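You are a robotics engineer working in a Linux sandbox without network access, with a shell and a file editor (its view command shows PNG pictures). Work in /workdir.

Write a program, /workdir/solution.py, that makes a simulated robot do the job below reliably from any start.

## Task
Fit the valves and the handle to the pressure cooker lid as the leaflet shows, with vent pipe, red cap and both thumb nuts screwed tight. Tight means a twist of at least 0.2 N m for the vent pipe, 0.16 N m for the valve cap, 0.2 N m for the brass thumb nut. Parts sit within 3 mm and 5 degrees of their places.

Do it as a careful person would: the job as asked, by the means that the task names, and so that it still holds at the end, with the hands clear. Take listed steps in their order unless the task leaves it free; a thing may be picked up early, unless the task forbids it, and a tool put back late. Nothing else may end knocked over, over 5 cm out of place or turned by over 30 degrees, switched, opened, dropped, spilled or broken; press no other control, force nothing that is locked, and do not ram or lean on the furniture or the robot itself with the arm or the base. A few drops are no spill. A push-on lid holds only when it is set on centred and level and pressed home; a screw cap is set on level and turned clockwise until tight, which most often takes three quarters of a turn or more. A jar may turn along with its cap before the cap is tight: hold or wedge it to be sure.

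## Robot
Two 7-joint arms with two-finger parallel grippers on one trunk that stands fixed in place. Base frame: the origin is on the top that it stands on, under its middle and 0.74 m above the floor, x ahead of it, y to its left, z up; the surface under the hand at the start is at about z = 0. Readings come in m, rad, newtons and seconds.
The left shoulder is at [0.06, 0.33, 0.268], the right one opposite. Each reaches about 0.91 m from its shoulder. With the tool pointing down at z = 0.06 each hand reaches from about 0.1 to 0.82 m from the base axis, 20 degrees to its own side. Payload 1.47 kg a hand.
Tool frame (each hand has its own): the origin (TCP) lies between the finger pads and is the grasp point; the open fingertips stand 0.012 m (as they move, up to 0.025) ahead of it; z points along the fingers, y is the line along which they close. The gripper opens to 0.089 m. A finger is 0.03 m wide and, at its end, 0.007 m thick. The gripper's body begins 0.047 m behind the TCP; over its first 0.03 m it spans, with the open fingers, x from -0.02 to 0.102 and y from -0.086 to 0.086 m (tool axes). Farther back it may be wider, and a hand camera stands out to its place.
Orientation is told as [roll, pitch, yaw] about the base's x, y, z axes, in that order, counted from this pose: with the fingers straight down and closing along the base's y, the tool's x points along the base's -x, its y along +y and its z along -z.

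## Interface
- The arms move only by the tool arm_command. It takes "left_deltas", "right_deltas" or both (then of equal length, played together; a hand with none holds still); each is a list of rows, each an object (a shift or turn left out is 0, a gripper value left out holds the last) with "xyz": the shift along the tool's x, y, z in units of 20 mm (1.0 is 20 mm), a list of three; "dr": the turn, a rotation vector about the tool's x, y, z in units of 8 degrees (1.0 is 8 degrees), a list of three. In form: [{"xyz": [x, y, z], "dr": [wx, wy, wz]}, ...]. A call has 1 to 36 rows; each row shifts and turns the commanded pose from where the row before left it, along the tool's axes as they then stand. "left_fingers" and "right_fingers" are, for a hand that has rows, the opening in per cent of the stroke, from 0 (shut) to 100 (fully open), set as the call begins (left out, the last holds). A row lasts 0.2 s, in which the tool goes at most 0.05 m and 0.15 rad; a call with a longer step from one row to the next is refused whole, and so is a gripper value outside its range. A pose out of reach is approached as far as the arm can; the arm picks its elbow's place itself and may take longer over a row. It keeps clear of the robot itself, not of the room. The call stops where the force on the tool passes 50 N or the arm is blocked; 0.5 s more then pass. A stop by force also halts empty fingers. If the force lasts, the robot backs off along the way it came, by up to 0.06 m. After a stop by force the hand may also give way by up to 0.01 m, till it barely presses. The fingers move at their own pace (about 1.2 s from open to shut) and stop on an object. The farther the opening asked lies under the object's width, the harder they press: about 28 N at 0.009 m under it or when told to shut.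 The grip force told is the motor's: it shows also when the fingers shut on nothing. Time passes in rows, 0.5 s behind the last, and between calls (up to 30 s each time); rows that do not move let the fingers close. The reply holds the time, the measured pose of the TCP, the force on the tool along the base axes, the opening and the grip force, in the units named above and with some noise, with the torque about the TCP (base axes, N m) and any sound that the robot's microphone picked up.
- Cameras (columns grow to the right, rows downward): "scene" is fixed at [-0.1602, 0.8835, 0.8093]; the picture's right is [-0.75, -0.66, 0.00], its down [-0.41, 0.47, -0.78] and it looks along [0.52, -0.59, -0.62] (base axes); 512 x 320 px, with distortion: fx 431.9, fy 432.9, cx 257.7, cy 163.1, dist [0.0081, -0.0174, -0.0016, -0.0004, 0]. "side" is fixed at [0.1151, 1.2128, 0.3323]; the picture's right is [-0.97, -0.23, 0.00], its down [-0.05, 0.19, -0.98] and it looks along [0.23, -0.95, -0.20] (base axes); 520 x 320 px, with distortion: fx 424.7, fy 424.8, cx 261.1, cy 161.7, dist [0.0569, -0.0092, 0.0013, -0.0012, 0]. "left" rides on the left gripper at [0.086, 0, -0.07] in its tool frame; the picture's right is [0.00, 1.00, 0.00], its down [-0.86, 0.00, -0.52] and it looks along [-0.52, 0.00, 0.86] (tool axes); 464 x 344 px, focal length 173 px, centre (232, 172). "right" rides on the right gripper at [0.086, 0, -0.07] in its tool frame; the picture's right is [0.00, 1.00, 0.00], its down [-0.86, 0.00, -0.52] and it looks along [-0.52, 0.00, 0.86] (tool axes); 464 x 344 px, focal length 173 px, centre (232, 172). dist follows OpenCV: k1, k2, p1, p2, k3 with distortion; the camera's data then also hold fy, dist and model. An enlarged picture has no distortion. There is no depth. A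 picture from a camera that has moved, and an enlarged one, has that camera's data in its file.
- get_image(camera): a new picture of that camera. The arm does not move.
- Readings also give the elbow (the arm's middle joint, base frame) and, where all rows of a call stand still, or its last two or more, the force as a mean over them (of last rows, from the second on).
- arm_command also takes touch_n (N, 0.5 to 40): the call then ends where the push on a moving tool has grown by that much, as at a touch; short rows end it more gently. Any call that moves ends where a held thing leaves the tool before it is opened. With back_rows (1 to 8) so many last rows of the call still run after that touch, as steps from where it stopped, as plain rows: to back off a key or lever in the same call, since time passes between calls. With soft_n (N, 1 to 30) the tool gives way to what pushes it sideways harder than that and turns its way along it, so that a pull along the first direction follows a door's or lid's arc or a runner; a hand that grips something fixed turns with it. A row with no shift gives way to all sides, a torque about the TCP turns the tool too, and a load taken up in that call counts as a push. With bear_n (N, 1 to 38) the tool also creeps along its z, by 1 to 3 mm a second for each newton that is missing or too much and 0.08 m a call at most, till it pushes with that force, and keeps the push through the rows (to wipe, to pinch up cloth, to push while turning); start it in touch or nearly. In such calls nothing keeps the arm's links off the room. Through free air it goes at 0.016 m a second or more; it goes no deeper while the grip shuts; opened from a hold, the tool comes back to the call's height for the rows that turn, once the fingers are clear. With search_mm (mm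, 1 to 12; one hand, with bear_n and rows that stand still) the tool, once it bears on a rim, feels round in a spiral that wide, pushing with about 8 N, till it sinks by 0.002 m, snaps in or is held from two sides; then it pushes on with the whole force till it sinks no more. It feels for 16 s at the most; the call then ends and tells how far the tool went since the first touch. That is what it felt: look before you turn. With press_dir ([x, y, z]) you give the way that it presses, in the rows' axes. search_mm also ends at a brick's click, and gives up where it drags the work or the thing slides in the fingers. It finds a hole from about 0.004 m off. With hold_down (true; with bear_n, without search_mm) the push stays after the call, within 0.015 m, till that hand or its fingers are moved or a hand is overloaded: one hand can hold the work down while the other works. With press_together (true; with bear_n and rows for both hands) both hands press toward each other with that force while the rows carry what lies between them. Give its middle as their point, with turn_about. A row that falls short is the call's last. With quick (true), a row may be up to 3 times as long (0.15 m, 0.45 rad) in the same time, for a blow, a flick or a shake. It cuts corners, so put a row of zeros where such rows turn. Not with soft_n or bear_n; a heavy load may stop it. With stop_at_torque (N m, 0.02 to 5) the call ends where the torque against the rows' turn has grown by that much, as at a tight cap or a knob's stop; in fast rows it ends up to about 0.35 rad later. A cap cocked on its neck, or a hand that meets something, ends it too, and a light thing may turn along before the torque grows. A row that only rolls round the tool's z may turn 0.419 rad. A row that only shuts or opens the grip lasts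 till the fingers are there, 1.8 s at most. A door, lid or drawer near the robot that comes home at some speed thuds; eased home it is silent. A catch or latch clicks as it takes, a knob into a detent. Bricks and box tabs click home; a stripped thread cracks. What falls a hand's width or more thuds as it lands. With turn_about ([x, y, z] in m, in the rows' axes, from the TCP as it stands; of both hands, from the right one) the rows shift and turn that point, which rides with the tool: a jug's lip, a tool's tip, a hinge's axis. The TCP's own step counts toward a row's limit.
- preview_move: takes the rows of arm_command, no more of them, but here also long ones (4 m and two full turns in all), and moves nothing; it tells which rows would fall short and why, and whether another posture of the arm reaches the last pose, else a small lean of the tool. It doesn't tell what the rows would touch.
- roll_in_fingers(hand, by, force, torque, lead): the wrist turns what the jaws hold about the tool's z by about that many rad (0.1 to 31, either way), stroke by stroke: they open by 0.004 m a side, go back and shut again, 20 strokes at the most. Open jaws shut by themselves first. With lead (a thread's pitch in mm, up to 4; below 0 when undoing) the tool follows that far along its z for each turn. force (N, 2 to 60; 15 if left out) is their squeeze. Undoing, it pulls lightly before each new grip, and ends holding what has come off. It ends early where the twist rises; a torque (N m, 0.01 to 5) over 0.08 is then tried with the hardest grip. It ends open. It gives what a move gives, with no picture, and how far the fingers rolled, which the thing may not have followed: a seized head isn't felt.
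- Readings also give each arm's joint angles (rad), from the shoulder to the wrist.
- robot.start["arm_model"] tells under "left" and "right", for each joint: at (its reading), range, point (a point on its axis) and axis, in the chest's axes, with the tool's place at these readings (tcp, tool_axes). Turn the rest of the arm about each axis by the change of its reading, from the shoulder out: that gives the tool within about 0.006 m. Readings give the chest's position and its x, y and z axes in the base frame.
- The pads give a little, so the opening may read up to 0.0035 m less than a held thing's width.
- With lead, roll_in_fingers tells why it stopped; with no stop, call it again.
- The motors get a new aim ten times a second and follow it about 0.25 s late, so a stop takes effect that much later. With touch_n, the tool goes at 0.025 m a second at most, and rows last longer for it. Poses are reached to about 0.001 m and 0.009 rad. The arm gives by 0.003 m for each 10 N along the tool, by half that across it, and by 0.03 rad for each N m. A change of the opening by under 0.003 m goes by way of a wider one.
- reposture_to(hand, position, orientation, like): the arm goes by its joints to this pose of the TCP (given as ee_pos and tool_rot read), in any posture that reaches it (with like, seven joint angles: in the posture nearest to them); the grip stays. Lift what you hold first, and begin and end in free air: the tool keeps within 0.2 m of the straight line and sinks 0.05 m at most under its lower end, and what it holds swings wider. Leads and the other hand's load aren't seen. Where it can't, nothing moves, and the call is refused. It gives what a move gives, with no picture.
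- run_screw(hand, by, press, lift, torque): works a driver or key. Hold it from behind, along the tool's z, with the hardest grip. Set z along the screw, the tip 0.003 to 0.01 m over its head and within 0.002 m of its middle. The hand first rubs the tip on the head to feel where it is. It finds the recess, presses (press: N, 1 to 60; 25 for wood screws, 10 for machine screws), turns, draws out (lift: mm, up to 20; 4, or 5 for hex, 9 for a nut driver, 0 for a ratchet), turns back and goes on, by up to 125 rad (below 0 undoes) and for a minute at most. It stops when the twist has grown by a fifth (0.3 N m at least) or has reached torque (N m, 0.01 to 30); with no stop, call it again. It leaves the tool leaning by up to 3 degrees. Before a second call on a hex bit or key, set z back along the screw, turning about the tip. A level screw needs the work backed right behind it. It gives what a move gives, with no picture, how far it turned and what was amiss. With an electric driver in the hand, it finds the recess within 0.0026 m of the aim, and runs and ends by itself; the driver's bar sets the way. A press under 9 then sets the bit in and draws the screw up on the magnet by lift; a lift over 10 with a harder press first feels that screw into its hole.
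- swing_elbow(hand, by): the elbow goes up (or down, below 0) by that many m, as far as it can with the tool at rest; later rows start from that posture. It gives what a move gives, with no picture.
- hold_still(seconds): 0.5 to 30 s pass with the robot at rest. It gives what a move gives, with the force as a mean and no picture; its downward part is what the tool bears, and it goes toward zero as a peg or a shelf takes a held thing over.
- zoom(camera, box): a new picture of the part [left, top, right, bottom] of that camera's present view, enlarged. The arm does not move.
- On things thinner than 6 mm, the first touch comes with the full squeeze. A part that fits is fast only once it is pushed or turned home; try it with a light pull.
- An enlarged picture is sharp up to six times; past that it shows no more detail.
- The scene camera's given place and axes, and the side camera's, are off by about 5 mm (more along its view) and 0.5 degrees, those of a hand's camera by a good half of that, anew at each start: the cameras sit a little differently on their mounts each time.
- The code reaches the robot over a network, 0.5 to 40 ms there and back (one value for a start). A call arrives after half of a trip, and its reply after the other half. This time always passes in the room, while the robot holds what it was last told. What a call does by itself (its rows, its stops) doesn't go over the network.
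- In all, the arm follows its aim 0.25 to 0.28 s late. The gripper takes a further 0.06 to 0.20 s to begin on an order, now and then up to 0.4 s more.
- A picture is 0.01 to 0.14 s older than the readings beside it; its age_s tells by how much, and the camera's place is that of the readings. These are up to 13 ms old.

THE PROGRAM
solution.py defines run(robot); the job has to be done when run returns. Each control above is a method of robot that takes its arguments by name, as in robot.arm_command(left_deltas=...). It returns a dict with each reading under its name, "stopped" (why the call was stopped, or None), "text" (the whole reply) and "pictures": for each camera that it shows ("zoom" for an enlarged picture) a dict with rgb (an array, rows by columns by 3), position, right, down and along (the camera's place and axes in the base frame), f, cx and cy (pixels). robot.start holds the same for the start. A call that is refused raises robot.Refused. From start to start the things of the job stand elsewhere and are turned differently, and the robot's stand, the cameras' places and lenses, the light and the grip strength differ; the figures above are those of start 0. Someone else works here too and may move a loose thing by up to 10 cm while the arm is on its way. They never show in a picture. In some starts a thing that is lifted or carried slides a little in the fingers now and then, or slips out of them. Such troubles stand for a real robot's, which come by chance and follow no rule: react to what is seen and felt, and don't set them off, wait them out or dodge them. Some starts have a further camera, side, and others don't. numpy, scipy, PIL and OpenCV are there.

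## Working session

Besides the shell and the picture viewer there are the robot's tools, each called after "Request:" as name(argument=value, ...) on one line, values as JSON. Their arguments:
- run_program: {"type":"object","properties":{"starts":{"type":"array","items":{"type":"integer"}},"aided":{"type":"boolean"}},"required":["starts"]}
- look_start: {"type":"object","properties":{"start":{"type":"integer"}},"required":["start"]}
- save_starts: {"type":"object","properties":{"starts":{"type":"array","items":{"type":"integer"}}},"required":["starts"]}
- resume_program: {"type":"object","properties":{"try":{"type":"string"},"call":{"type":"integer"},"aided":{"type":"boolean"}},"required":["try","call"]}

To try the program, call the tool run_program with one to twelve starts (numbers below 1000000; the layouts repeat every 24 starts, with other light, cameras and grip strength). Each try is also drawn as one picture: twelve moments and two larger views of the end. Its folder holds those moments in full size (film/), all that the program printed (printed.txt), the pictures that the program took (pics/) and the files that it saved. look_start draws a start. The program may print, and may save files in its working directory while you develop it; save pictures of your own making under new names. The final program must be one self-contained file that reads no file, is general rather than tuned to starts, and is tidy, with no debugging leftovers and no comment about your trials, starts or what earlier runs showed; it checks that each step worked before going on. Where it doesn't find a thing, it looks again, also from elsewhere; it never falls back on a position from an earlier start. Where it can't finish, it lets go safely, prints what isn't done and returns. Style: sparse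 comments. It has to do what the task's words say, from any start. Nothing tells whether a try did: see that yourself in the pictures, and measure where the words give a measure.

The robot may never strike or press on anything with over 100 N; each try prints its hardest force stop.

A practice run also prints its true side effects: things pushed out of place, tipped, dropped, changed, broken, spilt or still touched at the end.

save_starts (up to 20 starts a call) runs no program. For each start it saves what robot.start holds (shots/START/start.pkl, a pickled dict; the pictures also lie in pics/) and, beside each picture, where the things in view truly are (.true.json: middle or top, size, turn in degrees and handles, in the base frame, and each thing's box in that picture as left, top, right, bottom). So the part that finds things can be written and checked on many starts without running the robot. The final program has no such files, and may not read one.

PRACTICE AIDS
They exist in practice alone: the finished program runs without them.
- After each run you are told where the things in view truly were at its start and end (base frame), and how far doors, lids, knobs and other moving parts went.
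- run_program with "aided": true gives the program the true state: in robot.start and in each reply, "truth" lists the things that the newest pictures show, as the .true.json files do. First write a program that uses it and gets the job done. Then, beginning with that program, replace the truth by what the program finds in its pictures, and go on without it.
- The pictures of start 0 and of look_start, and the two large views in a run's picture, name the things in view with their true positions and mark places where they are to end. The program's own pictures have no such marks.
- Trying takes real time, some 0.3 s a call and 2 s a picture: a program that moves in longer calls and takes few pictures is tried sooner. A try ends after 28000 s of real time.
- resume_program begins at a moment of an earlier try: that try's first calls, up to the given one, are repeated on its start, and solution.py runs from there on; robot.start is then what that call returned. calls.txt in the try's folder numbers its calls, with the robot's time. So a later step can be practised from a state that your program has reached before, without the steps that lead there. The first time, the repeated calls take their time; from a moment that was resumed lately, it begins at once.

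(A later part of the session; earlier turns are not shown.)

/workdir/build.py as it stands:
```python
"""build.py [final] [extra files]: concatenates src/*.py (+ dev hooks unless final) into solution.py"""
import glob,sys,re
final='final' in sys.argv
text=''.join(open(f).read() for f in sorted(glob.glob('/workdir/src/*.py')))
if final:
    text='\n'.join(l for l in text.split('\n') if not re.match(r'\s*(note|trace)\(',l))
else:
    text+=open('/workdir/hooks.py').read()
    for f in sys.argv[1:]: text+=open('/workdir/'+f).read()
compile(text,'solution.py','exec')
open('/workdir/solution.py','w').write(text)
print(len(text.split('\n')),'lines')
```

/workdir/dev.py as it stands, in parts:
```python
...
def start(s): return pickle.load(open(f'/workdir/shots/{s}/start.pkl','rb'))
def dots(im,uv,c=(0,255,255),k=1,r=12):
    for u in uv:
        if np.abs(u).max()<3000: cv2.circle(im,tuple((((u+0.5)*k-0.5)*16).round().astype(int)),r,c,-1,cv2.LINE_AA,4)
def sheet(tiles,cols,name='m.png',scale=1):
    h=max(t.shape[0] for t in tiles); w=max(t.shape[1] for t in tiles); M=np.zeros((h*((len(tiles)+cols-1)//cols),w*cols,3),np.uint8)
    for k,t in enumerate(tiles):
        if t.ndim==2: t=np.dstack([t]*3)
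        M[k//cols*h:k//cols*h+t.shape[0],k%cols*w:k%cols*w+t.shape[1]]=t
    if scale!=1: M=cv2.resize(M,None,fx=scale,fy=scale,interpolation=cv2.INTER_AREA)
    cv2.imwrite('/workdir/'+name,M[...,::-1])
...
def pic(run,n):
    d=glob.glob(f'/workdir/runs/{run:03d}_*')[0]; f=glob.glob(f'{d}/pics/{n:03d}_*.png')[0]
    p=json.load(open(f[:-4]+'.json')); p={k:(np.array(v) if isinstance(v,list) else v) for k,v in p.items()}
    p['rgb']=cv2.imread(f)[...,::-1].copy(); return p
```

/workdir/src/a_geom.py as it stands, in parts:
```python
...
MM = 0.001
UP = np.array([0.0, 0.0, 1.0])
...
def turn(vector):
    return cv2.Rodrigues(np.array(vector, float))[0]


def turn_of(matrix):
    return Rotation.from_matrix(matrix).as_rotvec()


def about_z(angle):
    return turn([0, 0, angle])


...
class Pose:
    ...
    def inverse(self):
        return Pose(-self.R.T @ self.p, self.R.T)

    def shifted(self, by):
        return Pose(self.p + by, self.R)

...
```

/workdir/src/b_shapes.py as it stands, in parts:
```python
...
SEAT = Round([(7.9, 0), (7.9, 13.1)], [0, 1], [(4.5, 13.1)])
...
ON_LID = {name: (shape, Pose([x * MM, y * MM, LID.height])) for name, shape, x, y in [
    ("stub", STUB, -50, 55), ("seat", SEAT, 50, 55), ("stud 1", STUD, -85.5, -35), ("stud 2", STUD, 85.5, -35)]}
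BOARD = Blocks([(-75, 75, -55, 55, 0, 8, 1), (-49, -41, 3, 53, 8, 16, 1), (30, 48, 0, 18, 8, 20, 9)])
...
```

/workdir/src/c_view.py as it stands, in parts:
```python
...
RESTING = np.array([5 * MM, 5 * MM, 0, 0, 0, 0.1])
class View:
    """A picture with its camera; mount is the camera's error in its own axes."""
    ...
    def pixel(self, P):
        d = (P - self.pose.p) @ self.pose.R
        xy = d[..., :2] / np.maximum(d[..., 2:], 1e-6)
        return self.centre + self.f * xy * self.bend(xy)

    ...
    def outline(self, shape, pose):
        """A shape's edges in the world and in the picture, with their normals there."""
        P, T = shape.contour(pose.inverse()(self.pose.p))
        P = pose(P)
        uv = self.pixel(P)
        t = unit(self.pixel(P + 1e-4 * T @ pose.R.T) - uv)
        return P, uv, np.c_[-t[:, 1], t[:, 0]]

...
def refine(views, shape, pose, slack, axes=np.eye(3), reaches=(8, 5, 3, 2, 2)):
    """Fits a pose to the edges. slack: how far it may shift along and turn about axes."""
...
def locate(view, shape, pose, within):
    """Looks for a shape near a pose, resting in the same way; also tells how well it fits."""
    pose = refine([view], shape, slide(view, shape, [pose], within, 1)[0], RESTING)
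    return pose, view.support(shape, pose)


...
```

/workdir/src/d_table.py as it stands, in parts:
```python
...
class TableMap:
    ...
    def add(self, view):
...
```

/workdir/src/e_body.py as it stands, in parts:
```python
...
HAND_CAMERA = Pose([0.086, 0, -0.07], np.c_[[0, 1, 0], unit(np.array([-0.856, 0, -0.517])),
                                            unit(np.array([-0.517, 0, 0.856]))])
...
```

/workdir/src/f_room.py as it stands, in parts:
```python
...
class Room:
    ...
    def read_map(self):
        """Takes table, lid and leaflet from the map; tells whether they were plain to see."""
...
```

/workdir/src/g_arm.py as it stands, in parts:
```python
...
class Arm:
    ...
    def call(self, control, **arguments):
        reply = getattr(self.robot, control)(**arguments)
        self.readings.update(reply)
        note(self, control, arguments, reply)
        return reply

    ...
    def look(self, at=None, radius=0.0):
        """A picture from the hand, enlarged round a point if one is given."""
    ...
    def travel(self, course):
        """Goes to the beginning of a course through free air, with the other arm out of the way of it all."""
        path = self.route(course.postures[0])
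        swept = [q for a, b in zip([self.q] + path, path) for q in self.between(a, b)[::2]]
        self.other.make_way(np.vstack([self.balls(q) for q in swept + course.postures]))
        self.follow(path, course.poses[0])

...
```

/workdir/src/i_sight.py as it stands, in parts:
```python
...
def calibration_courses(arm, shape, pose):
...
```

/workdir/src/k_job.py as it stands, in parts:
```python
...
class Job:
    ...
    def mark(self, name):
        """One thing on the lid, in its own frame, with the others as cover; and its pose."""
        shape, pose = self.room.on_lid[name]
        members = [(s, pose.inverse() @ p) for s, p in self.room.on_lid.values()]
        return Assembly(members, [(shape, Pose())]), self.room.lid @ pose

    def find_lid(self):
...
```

View /workdir/m.png

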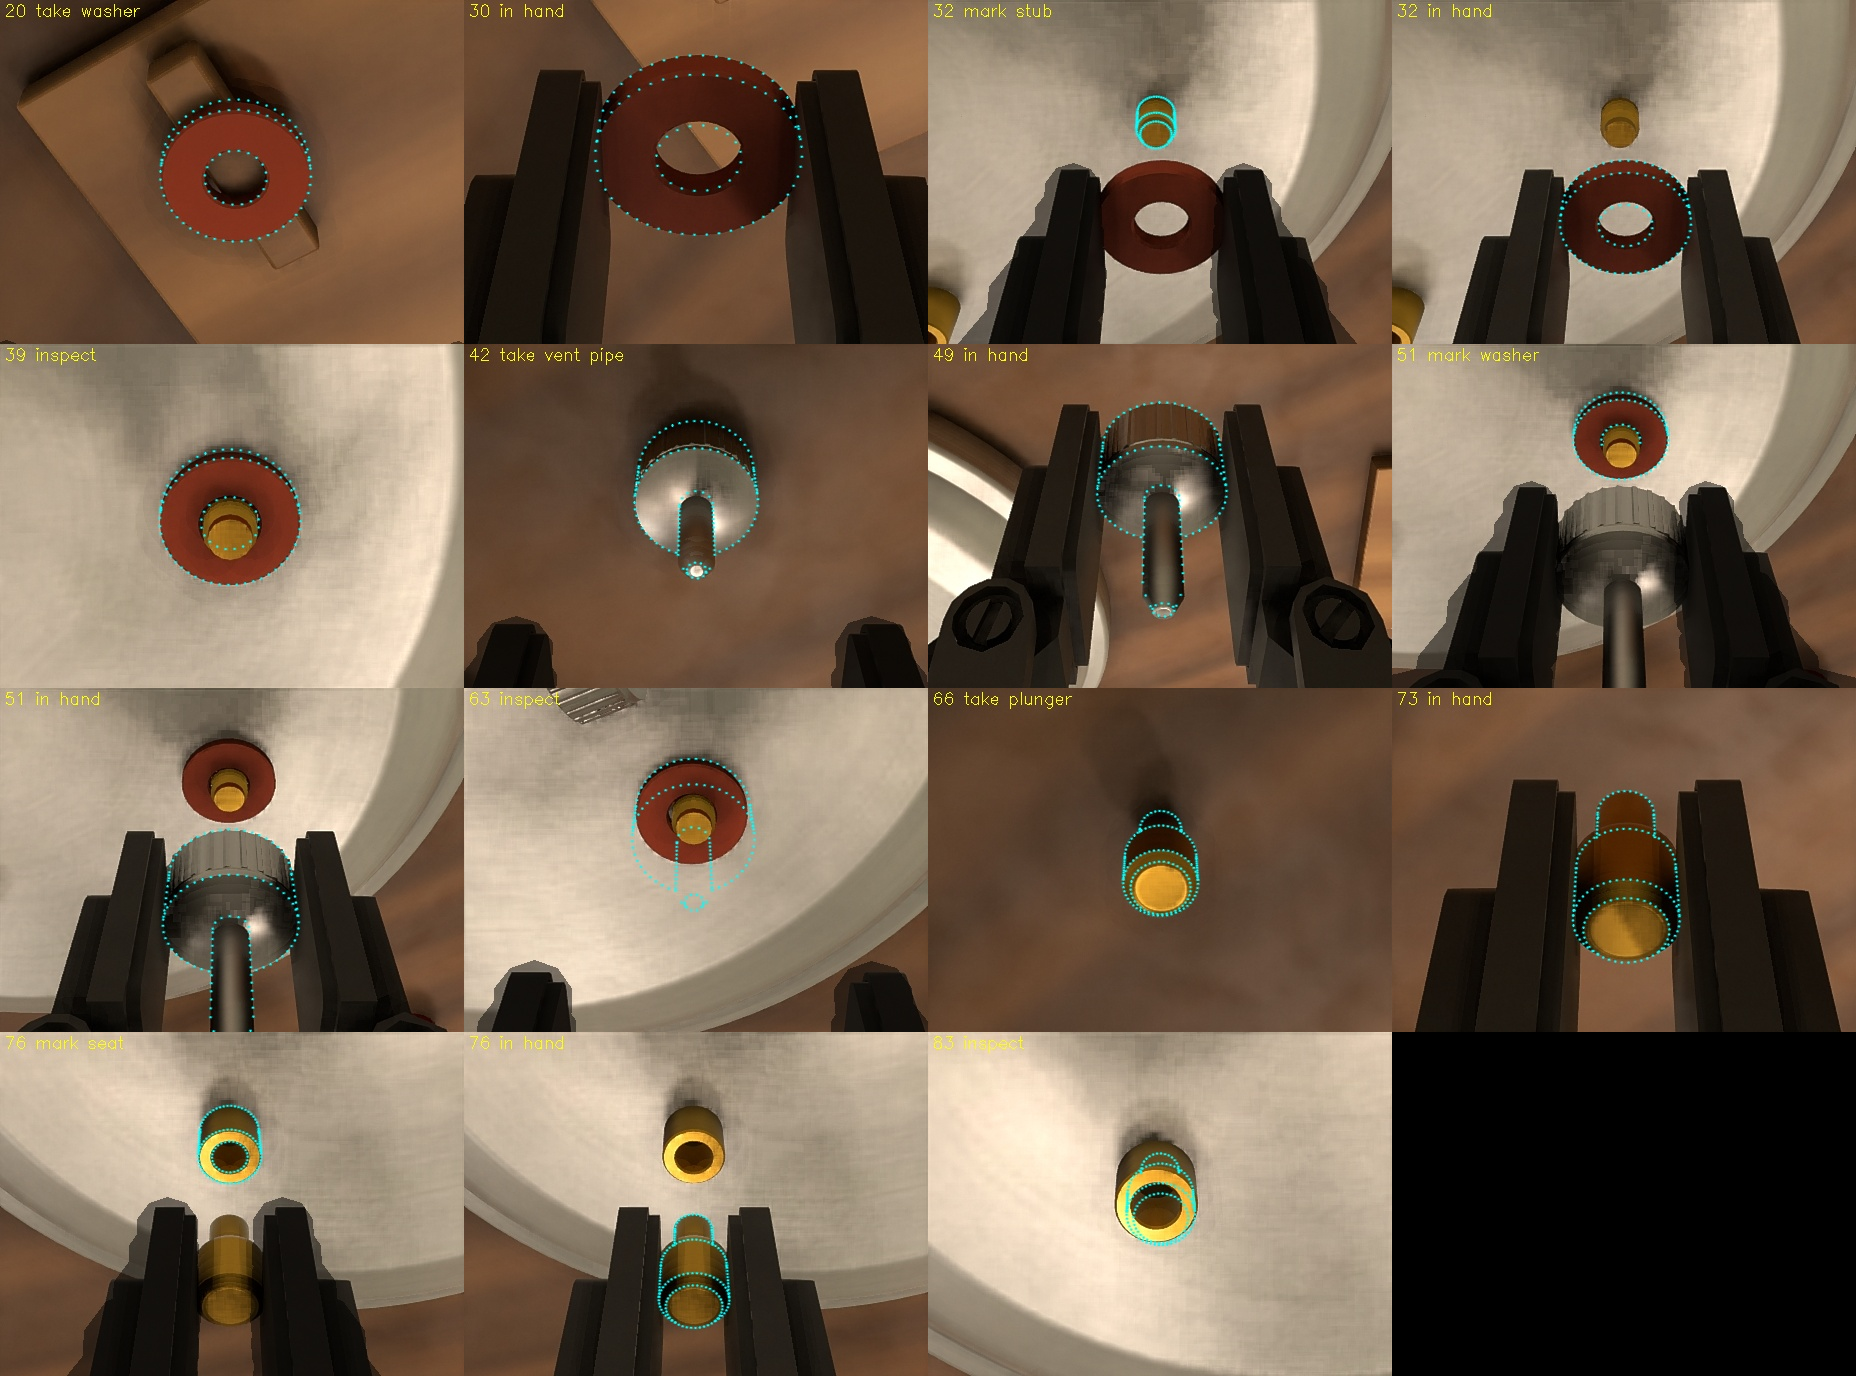

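```bash
cd /workdir; ls runs/010_start9/pics | grep png | tr '\n' ' '; sed -n 1,20p runs/010_start9/calls.txt; cat runs/010_start9/pics/006_zoom.json;  sed -i 's/pics\/{n:03d}_/pics\/{n+1:03d}_/' dev.py; python3 t.py
```

```text
000_left.png 000_right.png 000_scene.png 000_side.png 004_zoom.png 007_zoom.png 009_zoom.png 011_zoom.png 014_zoom.png 016_zoom.png 018_zoom.png 021_zoom.png 024_zoom.png 036_zoom.png 038_zoom.png 047_zoom.png 050_zoom.png 059_zoom.png 061_zoom.png 075_zoom.png 079_zoom.png 087_zoom.png 091_zoom.png 099_zoom.png 1 5.9 s reposture_to
2 9.6 s reposture_to
3 9.6 s zoom
4 15.6 s reposture_to
5 15.6 s zoom
6 17.1 s reposture_to
7 17.1 s zoom
8 20.3 s reposture_to
9 20.3 s zoom
10 21.9 s reposture_to
11 21.9 s zoom
12 25.2 s reposture_to
13 25.2 s zoom
14 26.7 s reposture_to
15 26.7 s zoom
16 31.1 s reposture_to
17 31.1 s zoom
18 33.2 s arm_command
19 35.0 s reposture_to
20 35.0 s zoom
[ 86.314  -0.072 -69.86   -0.482  -1.147   1.347] [0.413 0.32  0.176 0.997 1.182 1.02 ]cat: runs/010_start9/pics/006_zoom.json: No such file or directory
Traceback (most recent call last):
  File "/workdir/t.py", line 14, in <module>
    v=View(pic(run,n),mount0)
           ~~~^^^^^^^
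  File "<string>", line 38, in pic
IndexError: list index out of range
```

```bash
cd /workdir; python3 - <<'EOF'
p='/workdir/dev.py'
s=open(p).read()
s=s.replace("f=glob.glob(f'{d}/pics/{n+1:03d}_*.png')[0]","""calls=[int(l.split()[0]) for l in open(d+'/calls.txt') if l.split()[-1] in('zoom','get_image')]
    f=sorted([x for x in glob.glob(f'{d}/pics/*.png') if '/000_' not in x],key=lambda x:int(os.path.basename(x).split('_')[0]))[calls.index(n)]""")
open(p,'w').write(s)
EOF
cat runs/010_start9/pics/007_zoom.json; python3 t.py
```

```text
{"position": [0.4361, -0.219, 0.1994], "right": [-0.9892, -0.1469, -0.0], "down": [-0.1257, 0.8468, 0.5169], "along": [-0.0759, 0.5112, -0.8561], "f": 914.4, "cx": -178.2, "cy": 211.7, "age_s": 0.132}[ 86.314  -0.072 -69.86   -0.482  -1.147   1.347] [0.413 0.32  0.176 0.997 1.182 1.02 ]
8 28 [ 1.085 -1.218  1.271] 0.129 [928.7 928.7] [-182.4  209.1]
8 30 [-0.106 -0.127  0.079] 0.128 [1024.8 1024.8] [231.5 373.2]
8 32 [ 0.412 -0.204  1.282] 0.128 [1024.8 1024.8] [231.5 758.7]
8 34 [1.204 0.213 1.213] 0.13 [911. 911.] [231.5 153. ]
8 36 [-0.297  0.041  0.383] 0.13 [914.4 914.4] [234.1 153. ]
8 38 [-0.245 -0.161 -0.15 ] 0.132 [914.4 914.4] [644.3 205.9]
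9 29 [ 0.625 -1.177  1.15 ] 0.122 [928.7 928.7] [-187.7  203.7]
9 31 [-0.072 -0.17   0.082] 0.137 [1014.8 1014.8] [228.6 377.1]
9 33 [ 0.239 -0.206  1.247] 0.116 [1014.8 1014.8] [228.6 747.1]
9 35 [0.766 0.167 0.792] 0.129 [911. 911.] [231.5 150.4]
9 37 [-0.255 -0.135  0.251] 0.113 [911. 911.] [231.5 153. ]
9 39 [ 0.187 -0.092  0.347] 0.105 [914.4 914.4] [641.7 211.2]
10 5 [ 0.441 -1.41   0.992] 0.132 [914.4 914.4] [-178.7  211.2]
10 7 [-0.097  0.17   0.059] 0.118 [1024.8 1024.8] [225.6 373.2]
10 9 [ 0.612 -0.436  1.171] 0.128 [1024.8 1024.8] [231.5 752.7]
10 11 [0.528 0.237 0.681] 0.117 [911. 911.] [226.2 153. ]
10 13 [ 0.044 -0.113  0.28 ] 0.107 [911. 911.] [231.5 153. ]
10 15 [ 0.317 -0.237  0.727] 0.136 [921.5 921.5] [650.2 208.8]
[-1.155 -0.968  4.714 -0.738  6.065 -1.546  0.27  -0.255]
[[ 2.295  0.122 -0.365 -0.445 -0.063  0.645 -1.406  0.006 -0.218  0.939  0.558  2.84 ]
 [ 0.132 -0.111 -0.254 -0.265  0.385 -0.151 -0.025 -0.585  0.599  0.699 -0.525 -0.389]
 [-1.179  1.407 -0.093 -1.625 -1.409  0.787  1.278 -0.993 -0.619 -0.737  0.537 -2.463]]
[0.174 0.15  0.109 0.851 0.919 0.426 0.038 0.028]
```

View /workdir/m.png

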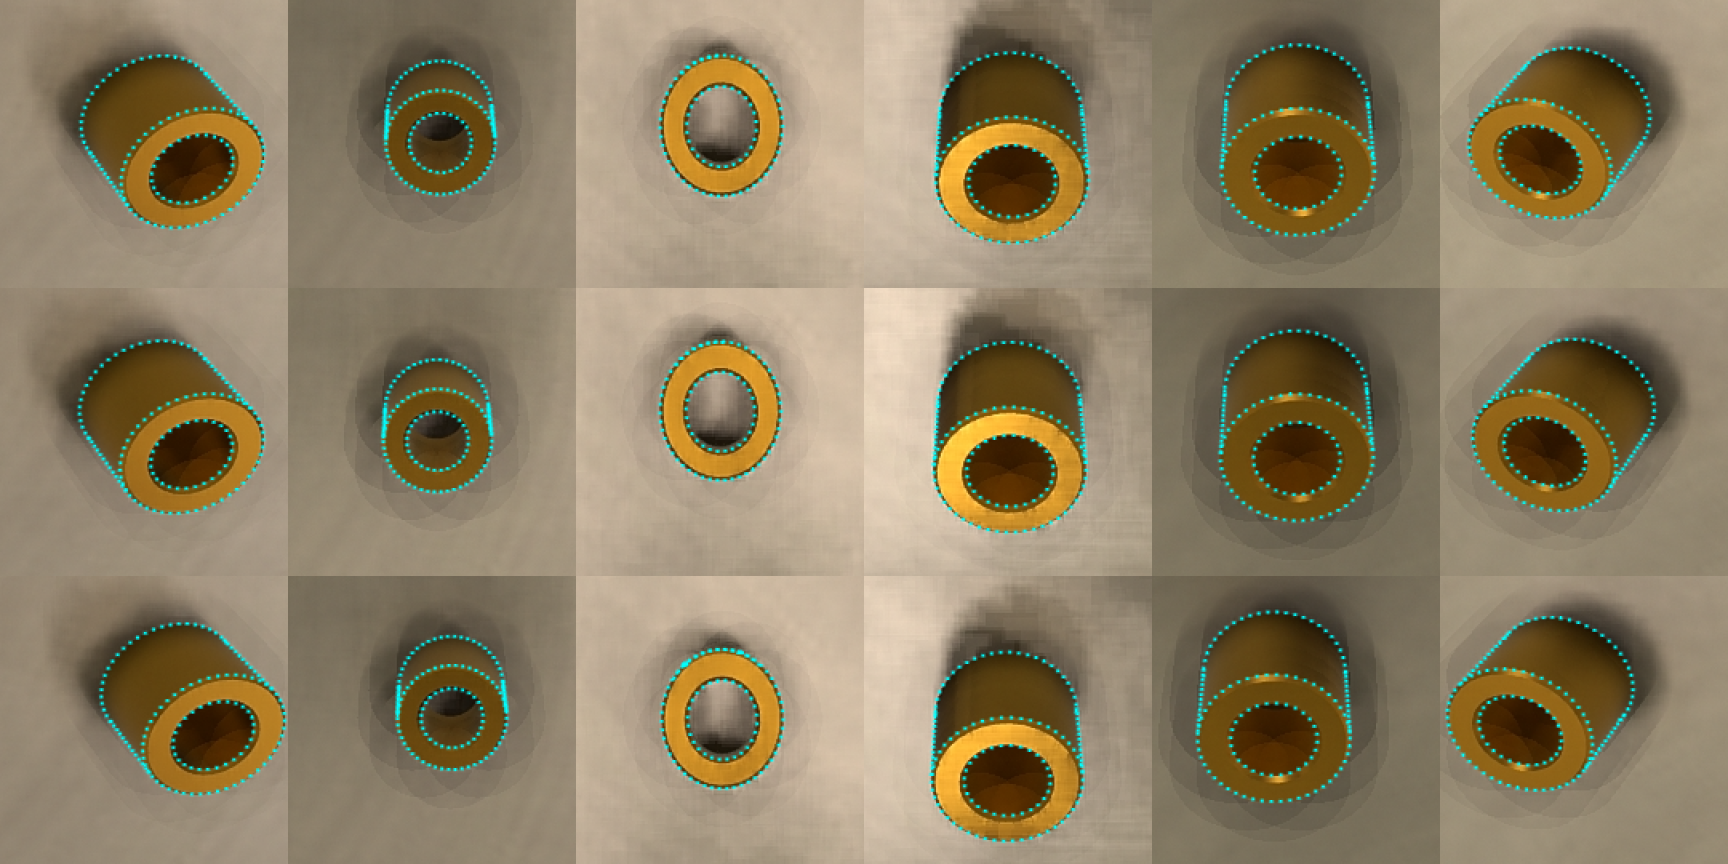

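```bash
cd /workdir; cat > x2.py <<'EOF'


def run(robot):
    job=Job(robot); room=job.room
    for cam in ('scene','left','right'): room.map.add(View(robot.start['pictures'][cam]))
    room.read_map()
    job.find_lid(); arm=job.arms[1]
    shape, pose = SEAT, job.mark('seat')[1]
    LOG=[]
    for rep in range(2):
      cs=calibration_courses(arm,shape,pose)
      for c in (cs if rep==0 else cs[::-1][1:]):
        arm.travel(c)
        p0=arm.pose
        for wait in (0,0.5,2):
            if wait: arm.call('hold_still',seconds=wait)
            p1=arm.pose
            v=arm.look(pose(shape.middle),0.03)
            seen,s=locate(v,shape,pose,0.018)
            seen=refine([v],shape,seen,RESTING+[0,0,3*MM,0,0,0],reaches=(3,2,2))
            ray=v.pose.inverse()(seen(UP*shape.height)); ray=ray[:2]/ray[2]
            rel=arm.pose.inverse()@v.told
            print(wait,'tcp',(p1.p-p0.p)*1000,(arm.pose.p-p0.p)*1000,turn_of(p0.R.T@arm.pose.R)*1000,'rel',rel.p*1000,turn_of(HAND_CAMERA.R.T@rel.R)*1000,'ray',ray*1000,arm.q)
            LOG.append((wait,v.told.p,v.told.R,arm.pose.p,arm.pose.R,ray,arm.q))
    pickle.dump(LOG,open('log.pkl','wb'))
EOF
python3 build.py x2.py
```

```text
1282 lines
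```

Request:
run_program(starts=[9])

```text
start 9: the program ran to its end; ended at 80 s after 69 calls; force stops 0; side effects: none; picture: runs/011_start9/film.png
truly, at the start (base frame, m): cooker lid middle [0.416, -0.148, 0.03], turned 131.0 degrees; fibre washer middle [0.551, -0.418, 0.018], turned -73.0 degrees; pressure weight middle [0.633, -0.211, 0.019], turned 58.0 degrees; valve plunger middle [0.688, -0.288, 0.011], turned 75.0 degrees; lid handle middle [0.174, 0.03, 0.025], turned -49.0 degrees; vent pipe middle [0.617, -0.284, 0.02], turned -123.0 degrees; valve cap middle [0.26, -0.338, 0.016], turned -121.0 degrees; brass thumb nut middle [0.32, 0.109, 0.008], turned 58.0 degrees; brass thumb nut middle [0.15, -0.071, 0.008], turned 165.0 degrees; valve parts board middle [0.537, -0.47, 0.01], turned -73.0 degrees; leaflet middle [0.632, 0.042, 0.133], turned -47.0 degrees
truly, at the end (base frame, m): cooker lid middle [0.416, -0.148, 0.03], turned 131.0 degrees; fibre washer middle [0.551, -0.418, 0.018], turned -73.0 degrees; pressure weight middle [0.633, -0.211, 0.019], turned 58.0 degrees; valve plunger middle [0.688, -0.288, 0.011], turned 75.0 degrees; lid handle middle [0.174, 0.03, 0.025], turned -49.0 degrees; vent pipe middle [0.617, -0.284, 0.02], turned -123.0 degrees; valve cap middle [0.26, -0.338, 0.016], turned -121.0 degrees; brass thumb nut middle [0.32, 0.109, 0.008], turned 58.0 degrees; brass thumb nut middle [0.15, -0.071, 0.008], turned 165.0 degrees; leaflet middle [0.632, 0.042, 0.133], turned -47.0 degrees; valve parts board middle [0.537, -0.47, 0.01], turned -73.0 degrees
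0.13  0.72 -0.26] ray [-488.87  -23.48] [ 0.66 -0.05 -0.01  2.4   0.01  0.79 -1.93]
0 tcp [0. 0. 0.] [0. 0. 0.] [0. 0. 0.] rel [ 86.04  -0.91 -69.64] [-0.38  1.36 -0.32] ray [-20.79  42.51] [ 0.62 -0.24 -0.04  2.67 -0.01  0.71 -2.  ]
0.5 tcp [ 0.1 -0.1 -0.1] [ 0.1 -0.1 -0.1] [-1. -0. -0.] rel [ 86.04  -0.84 -69.75] [-0.27  0.45 -0.39] ray [-20.47  42.41] [ 0.62 -0.24 -0.04  2.67 -0.01  0.71 -2.  ]
2 tcp [ 0.1 -0.1 -0.1] [ 0.1 -0.1 -0.1] [-1. -0. -0.] rel [ 86.04  -0.84 -69.75] [-0.27  0.45 -0.39] ray [-20.53  42.38] [ 0.62 -0.24 -0.04  2.67 -0.01  0.71 -2.  ]
0 tcp [0. 0. 0.] [0. 0. 0.] [0. 0. 0.] rel [ 85.77   0.63 -69.9 ] [ 0.85  0.18 -0.16] ray [ 2.36 70.86] [ 0.52 -0.24  0.06  2.67  0.02  0.71 -0.02]
0.5 tcp [0. 0. 0.] [0. 0. 0.] [ 0.  0. -2.] rel [ 85.74   0.67 -69.9 ] [ 0.84 -0.12  0.32] ray [ 2.26 71.13] [ 0.52 -0.24  0.06  2.67  0.02  0.71 -0.02]
2 tcp [0. 0. 0.] [0. 0. 0.] [ 0.  0. -2.] rel [ 85.74   0.67 -69.9 ] [ 0.84 -0.12  0.32] ray [ 2.39 70.86] [ 0.52 -0.24  0.06  2.67  0.02  0.71 -0.02]
0 tcp [0. 0. 0.] [0. 0. 0.] [0. 0. 0.] rel [ 85.84   0.36 -69.67] [-0.16  0.95  1.11] ray [   1.52 -556.65] [ 0.56 -0.77  0.01  2.68  0.01  1.23 -0.01]
0.5 tcp [ 0.3  0.2 -0.1] [ 0.3  0.2 -0.1] [-2. -5.  0.] rel [ 85.71   0.17 -69.9 ] [ 1.   -0.41  0.2 ] ray [   1.62 -560.95] [ 0.56 -0.77  0.01  2.67  0.01  1.24 -0.01]
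2 tcp [ 0.2  0.2 -0.1] [ 0.2  0.2 -0.1] [-2. -5.  0.] rel [ 85.71   0.17 -70.  ] [ 1.1  -0.42  0.2 ] ray [   1.67 -560.89] [ 0.56 -0.77  0.01  2.67  0.01  1.24 -0.01]
0 tcp [0. 0. 0.] [0. 0. 0.] [0. 0. 0.] rel [ 86.83   0.47 -69.8 ] [-1.11 -0.91 -1.44] ray [   8.47 -192.45] [ 0.6  -0.42 -0.02  2.5  -0.01  1.06  2.  ]
0.5 tcp [ 0.  -0.1  0. ] [ 0.  -0.1  0. ] [-0.   -0.99 -2.  ] rel [ 86.69   0.43 -69.79] [-0.1  -1.35 -0.66] ray [   8.63 -192.32] [ 0.6  -0.42 -0.02  2.5  -0.01  1.06  2.  ]
2 tcp [ 0.  -0.1  0. ] [ 0.  -0.1  0. ] [-0.   -0.99 -2.  ] rel [ 86.69   0.43 -69.79] [-0.14 -1.38 -0.62] ray [   8.65 -192.33] [ 0.6  -0.42 -0.02  2.5  -0.01  1.06  2.  ]
0 tcp [0. 0. 0.] [0. 0. 0.] [0. 0. 0.] rel [ 86.74   0.36 -69.97] [-1.08  0.04 -1.16] ray [496.45 -21.99] [ 0.56 -0.04 -0.06  2.39 -0.01  0.79  1.93]
0.5 tcp [ 0.2  0.  -0.2] [ 0.2  0.  -0.2] [ 2.   -7.    0.01] rel [ 86.83   0.41 -69.87] [-0.67  0.46 -0.81] ray [497.79 -21.81] [ 0.56 -0.04 -0.06  2.4  -0.    0.79  1.92]
2 tcp [ 0.2  0.  -0.2] [ 0.2  0.  -0.2] [ 2.   -7.    0.01] rel [ 86.83   0.41 -69.87] [-0.65  0.44 -0.71] ray [497.93 -21.67] [ 0.56 -0.04 -0.06  2.4  -0.    0.79  1.92]
```

```bash
cd /workdir; cat runs/011_start9/printed.txt
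```

```text
 [3] lid rim=0.73 fit=[0.82 0.85 0.47] p=[ 418.72 -147.98   -0.  ] yaw=130.29
0 tcp [0. 0. 0.] [0. 0. 0.] [0. 0. 0.] rel [ 86.8    0.17 -69.7 ] [-0.61 -0.44 -0.45] ray [488.29 -21.69] [ 0.34 -0.04  0.15  2.4   0.01  0.79  1.91]
0.5 tcp [0.  0.1 0.1] [0.  0.1 0.1] [ 0.  0. -1.] rel [ 86.72   0.14 -69.7 ] [-0.68 -0.26 -1.1 ] ray [487.43 -19.69] [ 0.34 -0.04  0.15  2.4   0.01  0.79  1.91]
2 tcp [0.  0.1 0.1] [0.  0.1 0.1] [ 0.  0. -1.] rel [ 86.72   0.14 -69.7 ] [-0.61 -0.26 -1.1 ] ray [487.37 -19.78] [ 0.34 -0.04  0.15  2.4   0.01  0.79  1.91]
0 tcp [0. 0. 0.] [0. 0. 0.] [0. 0. 0.] rel [ 87.03   0.11 -69.7 ] [-0.56 -0.28 -1.07] ray [  16.11 -191.47] [ 0.6  -0.43 -0.02  2.51 -0.01  1.05  2.01]
0.5 tcp [-0.1 -0.3 -0.3] [-0.1 -0.3 -0.3] [-3.   -0.01 -1.  ] rel [ 86.78   0.07 -69.7 ] [ 0.23 -0.61  0.46] ray [  13.1  -190.47] [ 0.6  -0.43 -0.02  2.51 -0.01  1.06  2.01]
2 tcp [-0.1 -0.3 -0.3] [-0.1 -0.3 -0.3] [-3.   -0.01 -1.  ] rel [ 86.78   0.07 -69.7 ] [ 0.17 -0.66  0.37] ray [  13.07 -190.44] [ 0.6  -0.43 -0.02  2.51 -0.01  1.06  2.01]
0 tcp [0. 0. 0.] [0. 0. 0.] [0. 0. 0.] rel [ 85.8    0.3  -69.76] [-0.69  0.33  0.78] ray [  -0.58 -565.71] [ 0.56 -0.78  0.01  2.68  0.01  1.24 -0.01]
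0.5 tcp [ 0.1  0.1 -0.2] [ 0.1  0.1 -0.2] [-0.01 -2.    2.  ] rel [ 85.69   0.27 -69.93] [0.57 0.66 0.27] ray [  -1.87 -565.33] [ 0.56 -0.77  0.01  2.67  0.01  1.24 -0.01]
2 tcp [ 0.1  0.  -0.1] [ 0.1  0.  -0.1] [-0.01 -2.    2.  ] rel [ 85.74   0.18 -69.93] [0.64 0.61 0.3 ] ray [  -1.88 -565.22] [ 0.56 -0.77  0.01  2.67  0.01  1.24 -0.01]
0 tcp [0. 0. 0.] [0. 0. 0.] [0. 0. 0.] rel [ 85.63   0.04 -70.  ] [1.17 0.47 0.69] ray [ 0.6  67.02] [ 0.55 -0.24  0.03  2.67  0.01  0.71 -0.  ]
0.5 tcp [-0.1 -0.1  0.2] [-0.1 -0.1  0.2] [ 0.  4. -0.] rel [ 85.66   0.24 -69.86] [-0.26  0.44  1.25] ray [ 4.18 66.56] [ 0.55 -0.24  0.03  2.67  0.01  0.71 -0.  ]
2 tcp [-0.1 -0.1  0.2] [-0.1 -0.1  0.2] [ 0.  4. -0.] rel [ 85.71   0.16 -69.86] [-0.35  0.45  1.2 ] ray [ 4.27 66.55] [ 0.55 -0.24  0.03  2.67  0.01  0.71 -0.  ]
0 tcp [0. 0. 0.] [0. 0. 0.] [0. 0. 0.] rel [ 86.34  -0.38 -70.04] [-0.2   0.55  0.36] ray [-16.94  43.45] [ 0.62 -0.24 -0.05  2.67 -0.01  0.71 -2.  ]
0.5 tcp [0. 0. 0.] [0. 0. 0.] [-0.01 -0.01  2.  ] rel [ 86.4   -0.47 -69.94] [-0.32  0.8  -0.33] ray [-16.65  43.17] [ 0.62 -0.24 -0.05  2.67 -0.01  0.71 -2.  ]
2 tcp [0. 0. 0.] [0. 0. 0.] [-0.01 -0.01  2.  ] rel [ 86.4   -0.47 -69.94] [-0.32  0.84 -0.31] ray [-16.74  43.17] [ 0.62 -0.24 -0.05  2.67 -0.01  0.71 -2.  ]
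0 tcp [0. 0. 0.] [0. 0. 0.] [0. 0. 0.] rel [ 86.12  -0.53 -69.74] [-0.19  0.82 -0.14] ray [-488.68  -22.79] [ 0.66 -0.05 -0.01  2.4   0.01  0.79 -1.93]
0.5 tcp [0.1 0.  0. ] [0.1 0.  0. ] [0. 0. 0.] rel [ 86.17  -0.45 -69.84] [-0.13  0.74 -0.29] ray [-488.91  -23.52] [ 0.66 -0.05 -0.01  2.4   0.01  0.79 -1.93]
2 tcp [0.1 0.  0. ] [0.1 0.  0. ] [0. 0. 0.] rel [ 86.17  -0.45 -69.84] [-0.13  0.72 -0.26] ray [-488.87  -23.48] [ 0.66 -0.05 -0.01  2.4   0.01  0.79 -1.93]
0 tcp [0. 0. 0.] [0. 0. 0.] [0. 0. 0.] rel [ 86.04  -0.91 -69.64] [-0.38  1.36 -0.32] ray [-20.79  42.51] [ 0.62 -0.24 -0.04  2.67 -0.01  0.71 -2.  ]
0.5 tcp [ 0.1 -0.1 -0.1] [ 0.1 -0.1 -0.1] [-1. -0. -0.] rel [ 86.04  -0.84 -69.75] [-0.27  0.45 -0.39] ray [-20.47  42.41] [ 0.62 -0.24 -0.04  2.67 -0.01  0.71 -2.  ]
2 tcp [ 0.1 -0.1 -0.1] [ 0.1 -0.1 -0.1] [-1. -0. -0.] rel [ 86.04  -0.84 -69.75] [-0.27  0.45 -0.39] ray [-20.53  42.38] [ 0.62 -0.24 -0.04  2.67 -0.01  0.71 -2.  ]
0 tcp [0. 0. 0.] [0. 0. 0.] [0. 0. 0.] rel [ 85.77   0.63 -69.9 ] [ 0.85  0.18 -0.16] ray [ 2.36 70.86] [ 0.52 -0.24  0.06  2.67  0.02  0.71 -0.02]
0.5 tcp [0. 0. 0.] [0. 0. 0.] [ 0.  0. -2.] rel [ 85.74   0.67 -69.9 ] [ 0.84 -0.12  0.32] ray [ 2.26 71.13] [ 0.52 -0.24  0.06  2.67  0.02  0.71 -0.02]
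2 tcp [0. 0. 0.] [0. 0. 0.] [ 0.  0. -2.] rel [ 85.74   0.67 -69.9 ] [ 0.84 -0.12  0.32] ray [ 2.39 70.86] [ 0.52 -0.24  0.06  2.67  0.02  0.71 -0.02]
0 tcp [0. 0. 0.] [0. 0. 0.] [0. 0. 0.] rel [ 85.84   0.36 -69.67] [-0.16  0.95  1.11] ray [   1.52 -556.65] [ 0.56 -0.77  0.01  2.68  0.01  1.23 -0.01]
0.5 tcp [ 0.3  0.2 -0.1] [ 0.3  0.2 -0.1] [-2. -5.  0.] rel [ 85.71   0.17 -69.9 ] [ 1.   -0.41  0.2 ] ray [   1.62 -560.95] [ 0.56 -0.77  0.01  2.67  0.01  1.24 -0.01]
2 tcp [ 0.2  0.2 -0.1] [ 0.2  0.2 -0.1] [-2. -5.  0.] rel [ 85.71   0.17 -70.  ] [ 1.1  -0.42  0.2 ] ray [   1.67 -560.89] [ 0.56 -0.77  0.01  2.67  0.01  1.24 -0.01]
0 tcp [0. 0. 0.] [0. 0. 0.] [0. 0. 0.] rel [ 86.83   0.47 -69.8 ] [-1.11 -0.91 -1.44] ray [   8.47 -192.45] [ 0.6  -0.42 -0.02  2.5  -0.01  1.06  2.  ]
0.5 tcp [ 0.  -0.1  0. ] [ 0.  -0.1  0. ] [-0.   -0.99 -2.  ] rel [ 86.69   0.43 -69.79] [-0.1  -1.35 -0.66] ray [   8.63 -192.32] [ 0.6  -0.42 -0.02  2.5  -0.01  1.06  2.  ]
2 tcp [ 0.  -0.1  0. ] [ 0.  -0.1  0. ] [-0.   -0.99 -2.  ] rel [ 86.69   0.43 -69.79] [-0.14 -1.38 -0.62] ray [   8.65 -192.33] [ 0.6  -0.42 -0.02  2.5  -0.01  1.06  2.  ]
0 tcp [0. 0. 0.] [0. 0. 0.] [0. 0. 0.] rel [ 86.74   0.36 -69.97] [-1.08  0.04 -1.16] ray [496.45 -21.99] [ 0.56 -0.04 -0.06  2.39 -0.01  0.79  1.93]
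0.5 tcp [ 0.2  0.  -0.2] [ 0.2  0.  -0.2] [ 2.   -7.    0.01] rel [ 86.83   0.41 -69.87] [-0.67  0.46 -0.81] ray [497.79 -21.81] [ 0.56 -0.04 -0.06  2.4  -0.    0.79  1.92]
2 tcp [ 0.2  0.  -0.2] [ 0.2  0.  -0.2] [ 2.   -7.    0.01] rel [ 86.83   0.41 -69.87] [-0.65  0.44 -0.71] ray [497.93 -21.67] [ 0.56 -0.04 -0.06  2.4  -0.    0.79  1.92]
```

```bash
cd /workdir; cat > t.py <<'EOF'
exec(open('dev.py').read())
L=pickle.load(open('runs/011_start9/log.pkl','rb'))
lid=Pose([.416,-.148,0],about_z(np.radians(131.4))); pose=lid@ON_LID['seat'][1]
for wait in (0,0.5):
  for mode in ('cam','tool'):
    shots=[((Pose(l[1],l[2]) if mode=='cam' else Pose(l[3],l[4])@HAND_CAMERA),l[5]) for l in L if l[0]==wait]
    for sub in (slice(0,11),slice(0,6),slice(5,11)):
        S=shots[sub]
        def err(x):
            m=Pose(x[:3],turn(x[3:6])); mk=pose.shifted([*x[6:],0])
            seen=np.array([(t@m).inverse()(mk(UP*SEAT.height)) for t,_ in S])
            return np.r_[(seen[:,:2]/seen[:,2:]-[r for _,r in S]).ravel()/0.0006,x[:3]/.006,x[3:6]/.012]
        f=least_squares(err,np.zeros(8),x_scale=.001); print(wait,mode,f.x*1000,'rms',(f.fun[:-6]*0.6).std().round(2))
    print('   ',(f.fun[:-6]*0.6).round(1))
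for l in L:
    if l[0]==0.5:
        c=Pose(l[1],l[2])@HAND_CAMERA.inverse(); print((c.p-l[3])*1000,turn_of(c.R@l[4].T)*1000)
EOF
python3 t.py
```

```text
0 cam [-0.937 -0.997  4.689 -0.471  4.155 -1.009  0.113 -0.281] rms 1.03
0 cam [-0.311 -1.15   4.84  -1.412  1.155 -0.305  0.174 -0.136] rms 0.83
0 cam [-1.529 -0.829  4.542  0.567  6.954 -1.646  0.057 -0.427] rms 0.43
    [-0.4 -0.2  0.6  0.7 -0.5 -0.1  0.1  0.2  0.7 -0.1 -0.3 -0.5]
0 tool [-0.881 -1.359  4.852 -0.852  4.04  -0.135  0.241  0.266] rms 0.79
0 tool [-0.136 -1.191  5.345  0.151  0.194 -0.284  0.374  0.343] rms 0.38
0 tool [-1.674 -1.458  4.447 -1.446  8.212 -0.103  0.109  0.18 ] rms 0.32
    [ 0.3 -0.3 -0.6  0.1  0.5 -0.  -0.3 -0.3 -0.1  0.5  0.1  0.1]
0.5 cam [-2.11  -1.656  4.345 -4.153 10.395 -2.115  0.039 -0.303] rms 0.55
0.5 cam [-2.289 -1.671  4.341 -4.231 11.169 -1.989  0.042 -0.258] rms 0.39
0.5 cam [-1.77  -1.672  4.301 -4.195  8.67  -1.846  0.053 -0.338] rms 0.55
    [-0.4 -0.   1.   0.6 -1.  -0.1  0.3  0.6  0.2 -0.7 -0.1 -0.5]
0.5 tool [-1.841 -1.708  4.499 -2.714  9.154 -2.685  0.235  0.235] rms 0.81
0.5 tool [-1.714 -1.391  4.91  -0.818  8.246 -1.902  0.282  0.243] rms 0.71
0.5 tool [-1.885 -1.917  4.237 -3.854  9.721 -3.178  0.219  0.216] rms 0.62
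    [ 0.8 -0.8 -0.7  0.8  0.4 -0.4 -0.7  0.2 -0.8 -0.2  0.8  0.3]
[-0.056 -0.688 -0.241] [ 0.787 -0.69   0.803]
[ 0.131 -0.781 -0.319] [-0.183 -0.318 -0.707]
[-0.053 -0.42  -0.121] [-0.281 -0.859  0.107]
[-0.17  -0.397 -0.121] [-0.995 -0.334 -0.844]
[-0.515 -0.115 -0.029] [ 0.257 -0.549  0.695]
[-0.33  -0.213 -0.146] [ 0.342 -0.369  0.631]
[-0.436 -0.641 -0.234] [ 0.012 -0.325  0.569]
[ 0.181 -0.648 -0.172] [ 0.411 -0.736 -0.339]
[-0.124 -0.221 -0.186] [ 0.751 -0.702 -0.384]
[-0.211 -0.727 -0.205] [ 0.322 -1.468 -0.14 ]
[-0.366 -0.849 -0.07 ] [0.662 0.075 0.932]
```

```bash
cd /workdir; cat > t.py <<'EOF'
exec(open('dev.py').read())
r=pickle.load(open('runs/007_start2/close2.pkl','rb'))
# mount from seat+stub views
lid=Pose([.388,-.136,0],about_z(np.radians(131)))
shots=[]
for tag,h,p,R,pc in r:
    if tag in('seat','stub'):
        sh,ps=ON_LID[tag]; v=View(pc); seen,s=locate(v,sh,lid@ps,0.018)
        seen=refine([v],sh,seen,RESTING+[0,0,3*MM,0,0,0],reaches=(3,2,2)); ray=v.pose.inverse()(seen(UP*sh.height))
        shots.append((v.told,ray[:2]/ray[2],ps(UP*sh.height)))
def err(x):
    m=Pose(x[:3],turn(x[3:6])); L=Pose(lid.p+[x[6],x[7],x[9]],about_z(x[8])@lid.R)
    seen=np.array([(t@m).inverse()(L(P)) for t,_,P in shots])
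    return np.r_[(seen[:,:2]/seen[:,2:]-[r for _,r,_ in shots]).ravel()/0.0006,x[:3]/.006,x[3:6]/.012]
f=least_squares(err,np.zeros(10),x_scale=.001); print(f.x*1000,f.fun)
mount=Pose(f.x[:3],turn(f.x[3:6])); pickle.dump((mount.p,mount.R),open('mount2.pkl','wb'))
tiles=[]
B=Pose([.547,-.453,0],about_z(np.radians(-47)))
for tag,h,p,R,pc in r:
    if tag in('washer',) or (tag in ('pipe',) and R[2,2]>-0.9):
        v=View(pc,mount); im=v.rgb.copy(); dots(im,v.outline(BOARD,B)[1],r=20); tiles.append(im)
st=start(2)
for cam in ('scene','right'):
    v=View(st['pictures'][cam],mount if cam=='right' else Pose()); u=v.pixel(B.p).astype(int); k=5
    im=cv2.resize(v.rgb,None,fx=k,fy=k,interpolation=cv2.INTER_CUBIC); dots(im,v.outline(BOARD,B)[1],k=k,r=14)
    tiles.append(im[max(0,u[1]*k-172):u[1]*k+172,max(0,u[0]*k-232):u[0]*k+232])
sheet(tiles,4)
EOF
python3 t.py
```

```text
[ 1.427  3.09   0.812 -1.571  2.458  7.923  0.083  0.491  2.524  0.018] [ 0.657  0.127  0.839  0.959 -0.439 -1.437  2.602  1.402 -0.366 -0.985 -0.428 -0.288 -0.097  1.622 -2.757 -1.397  0.238  0.515  0.135 -0.131  0.205  0.66 ]
```

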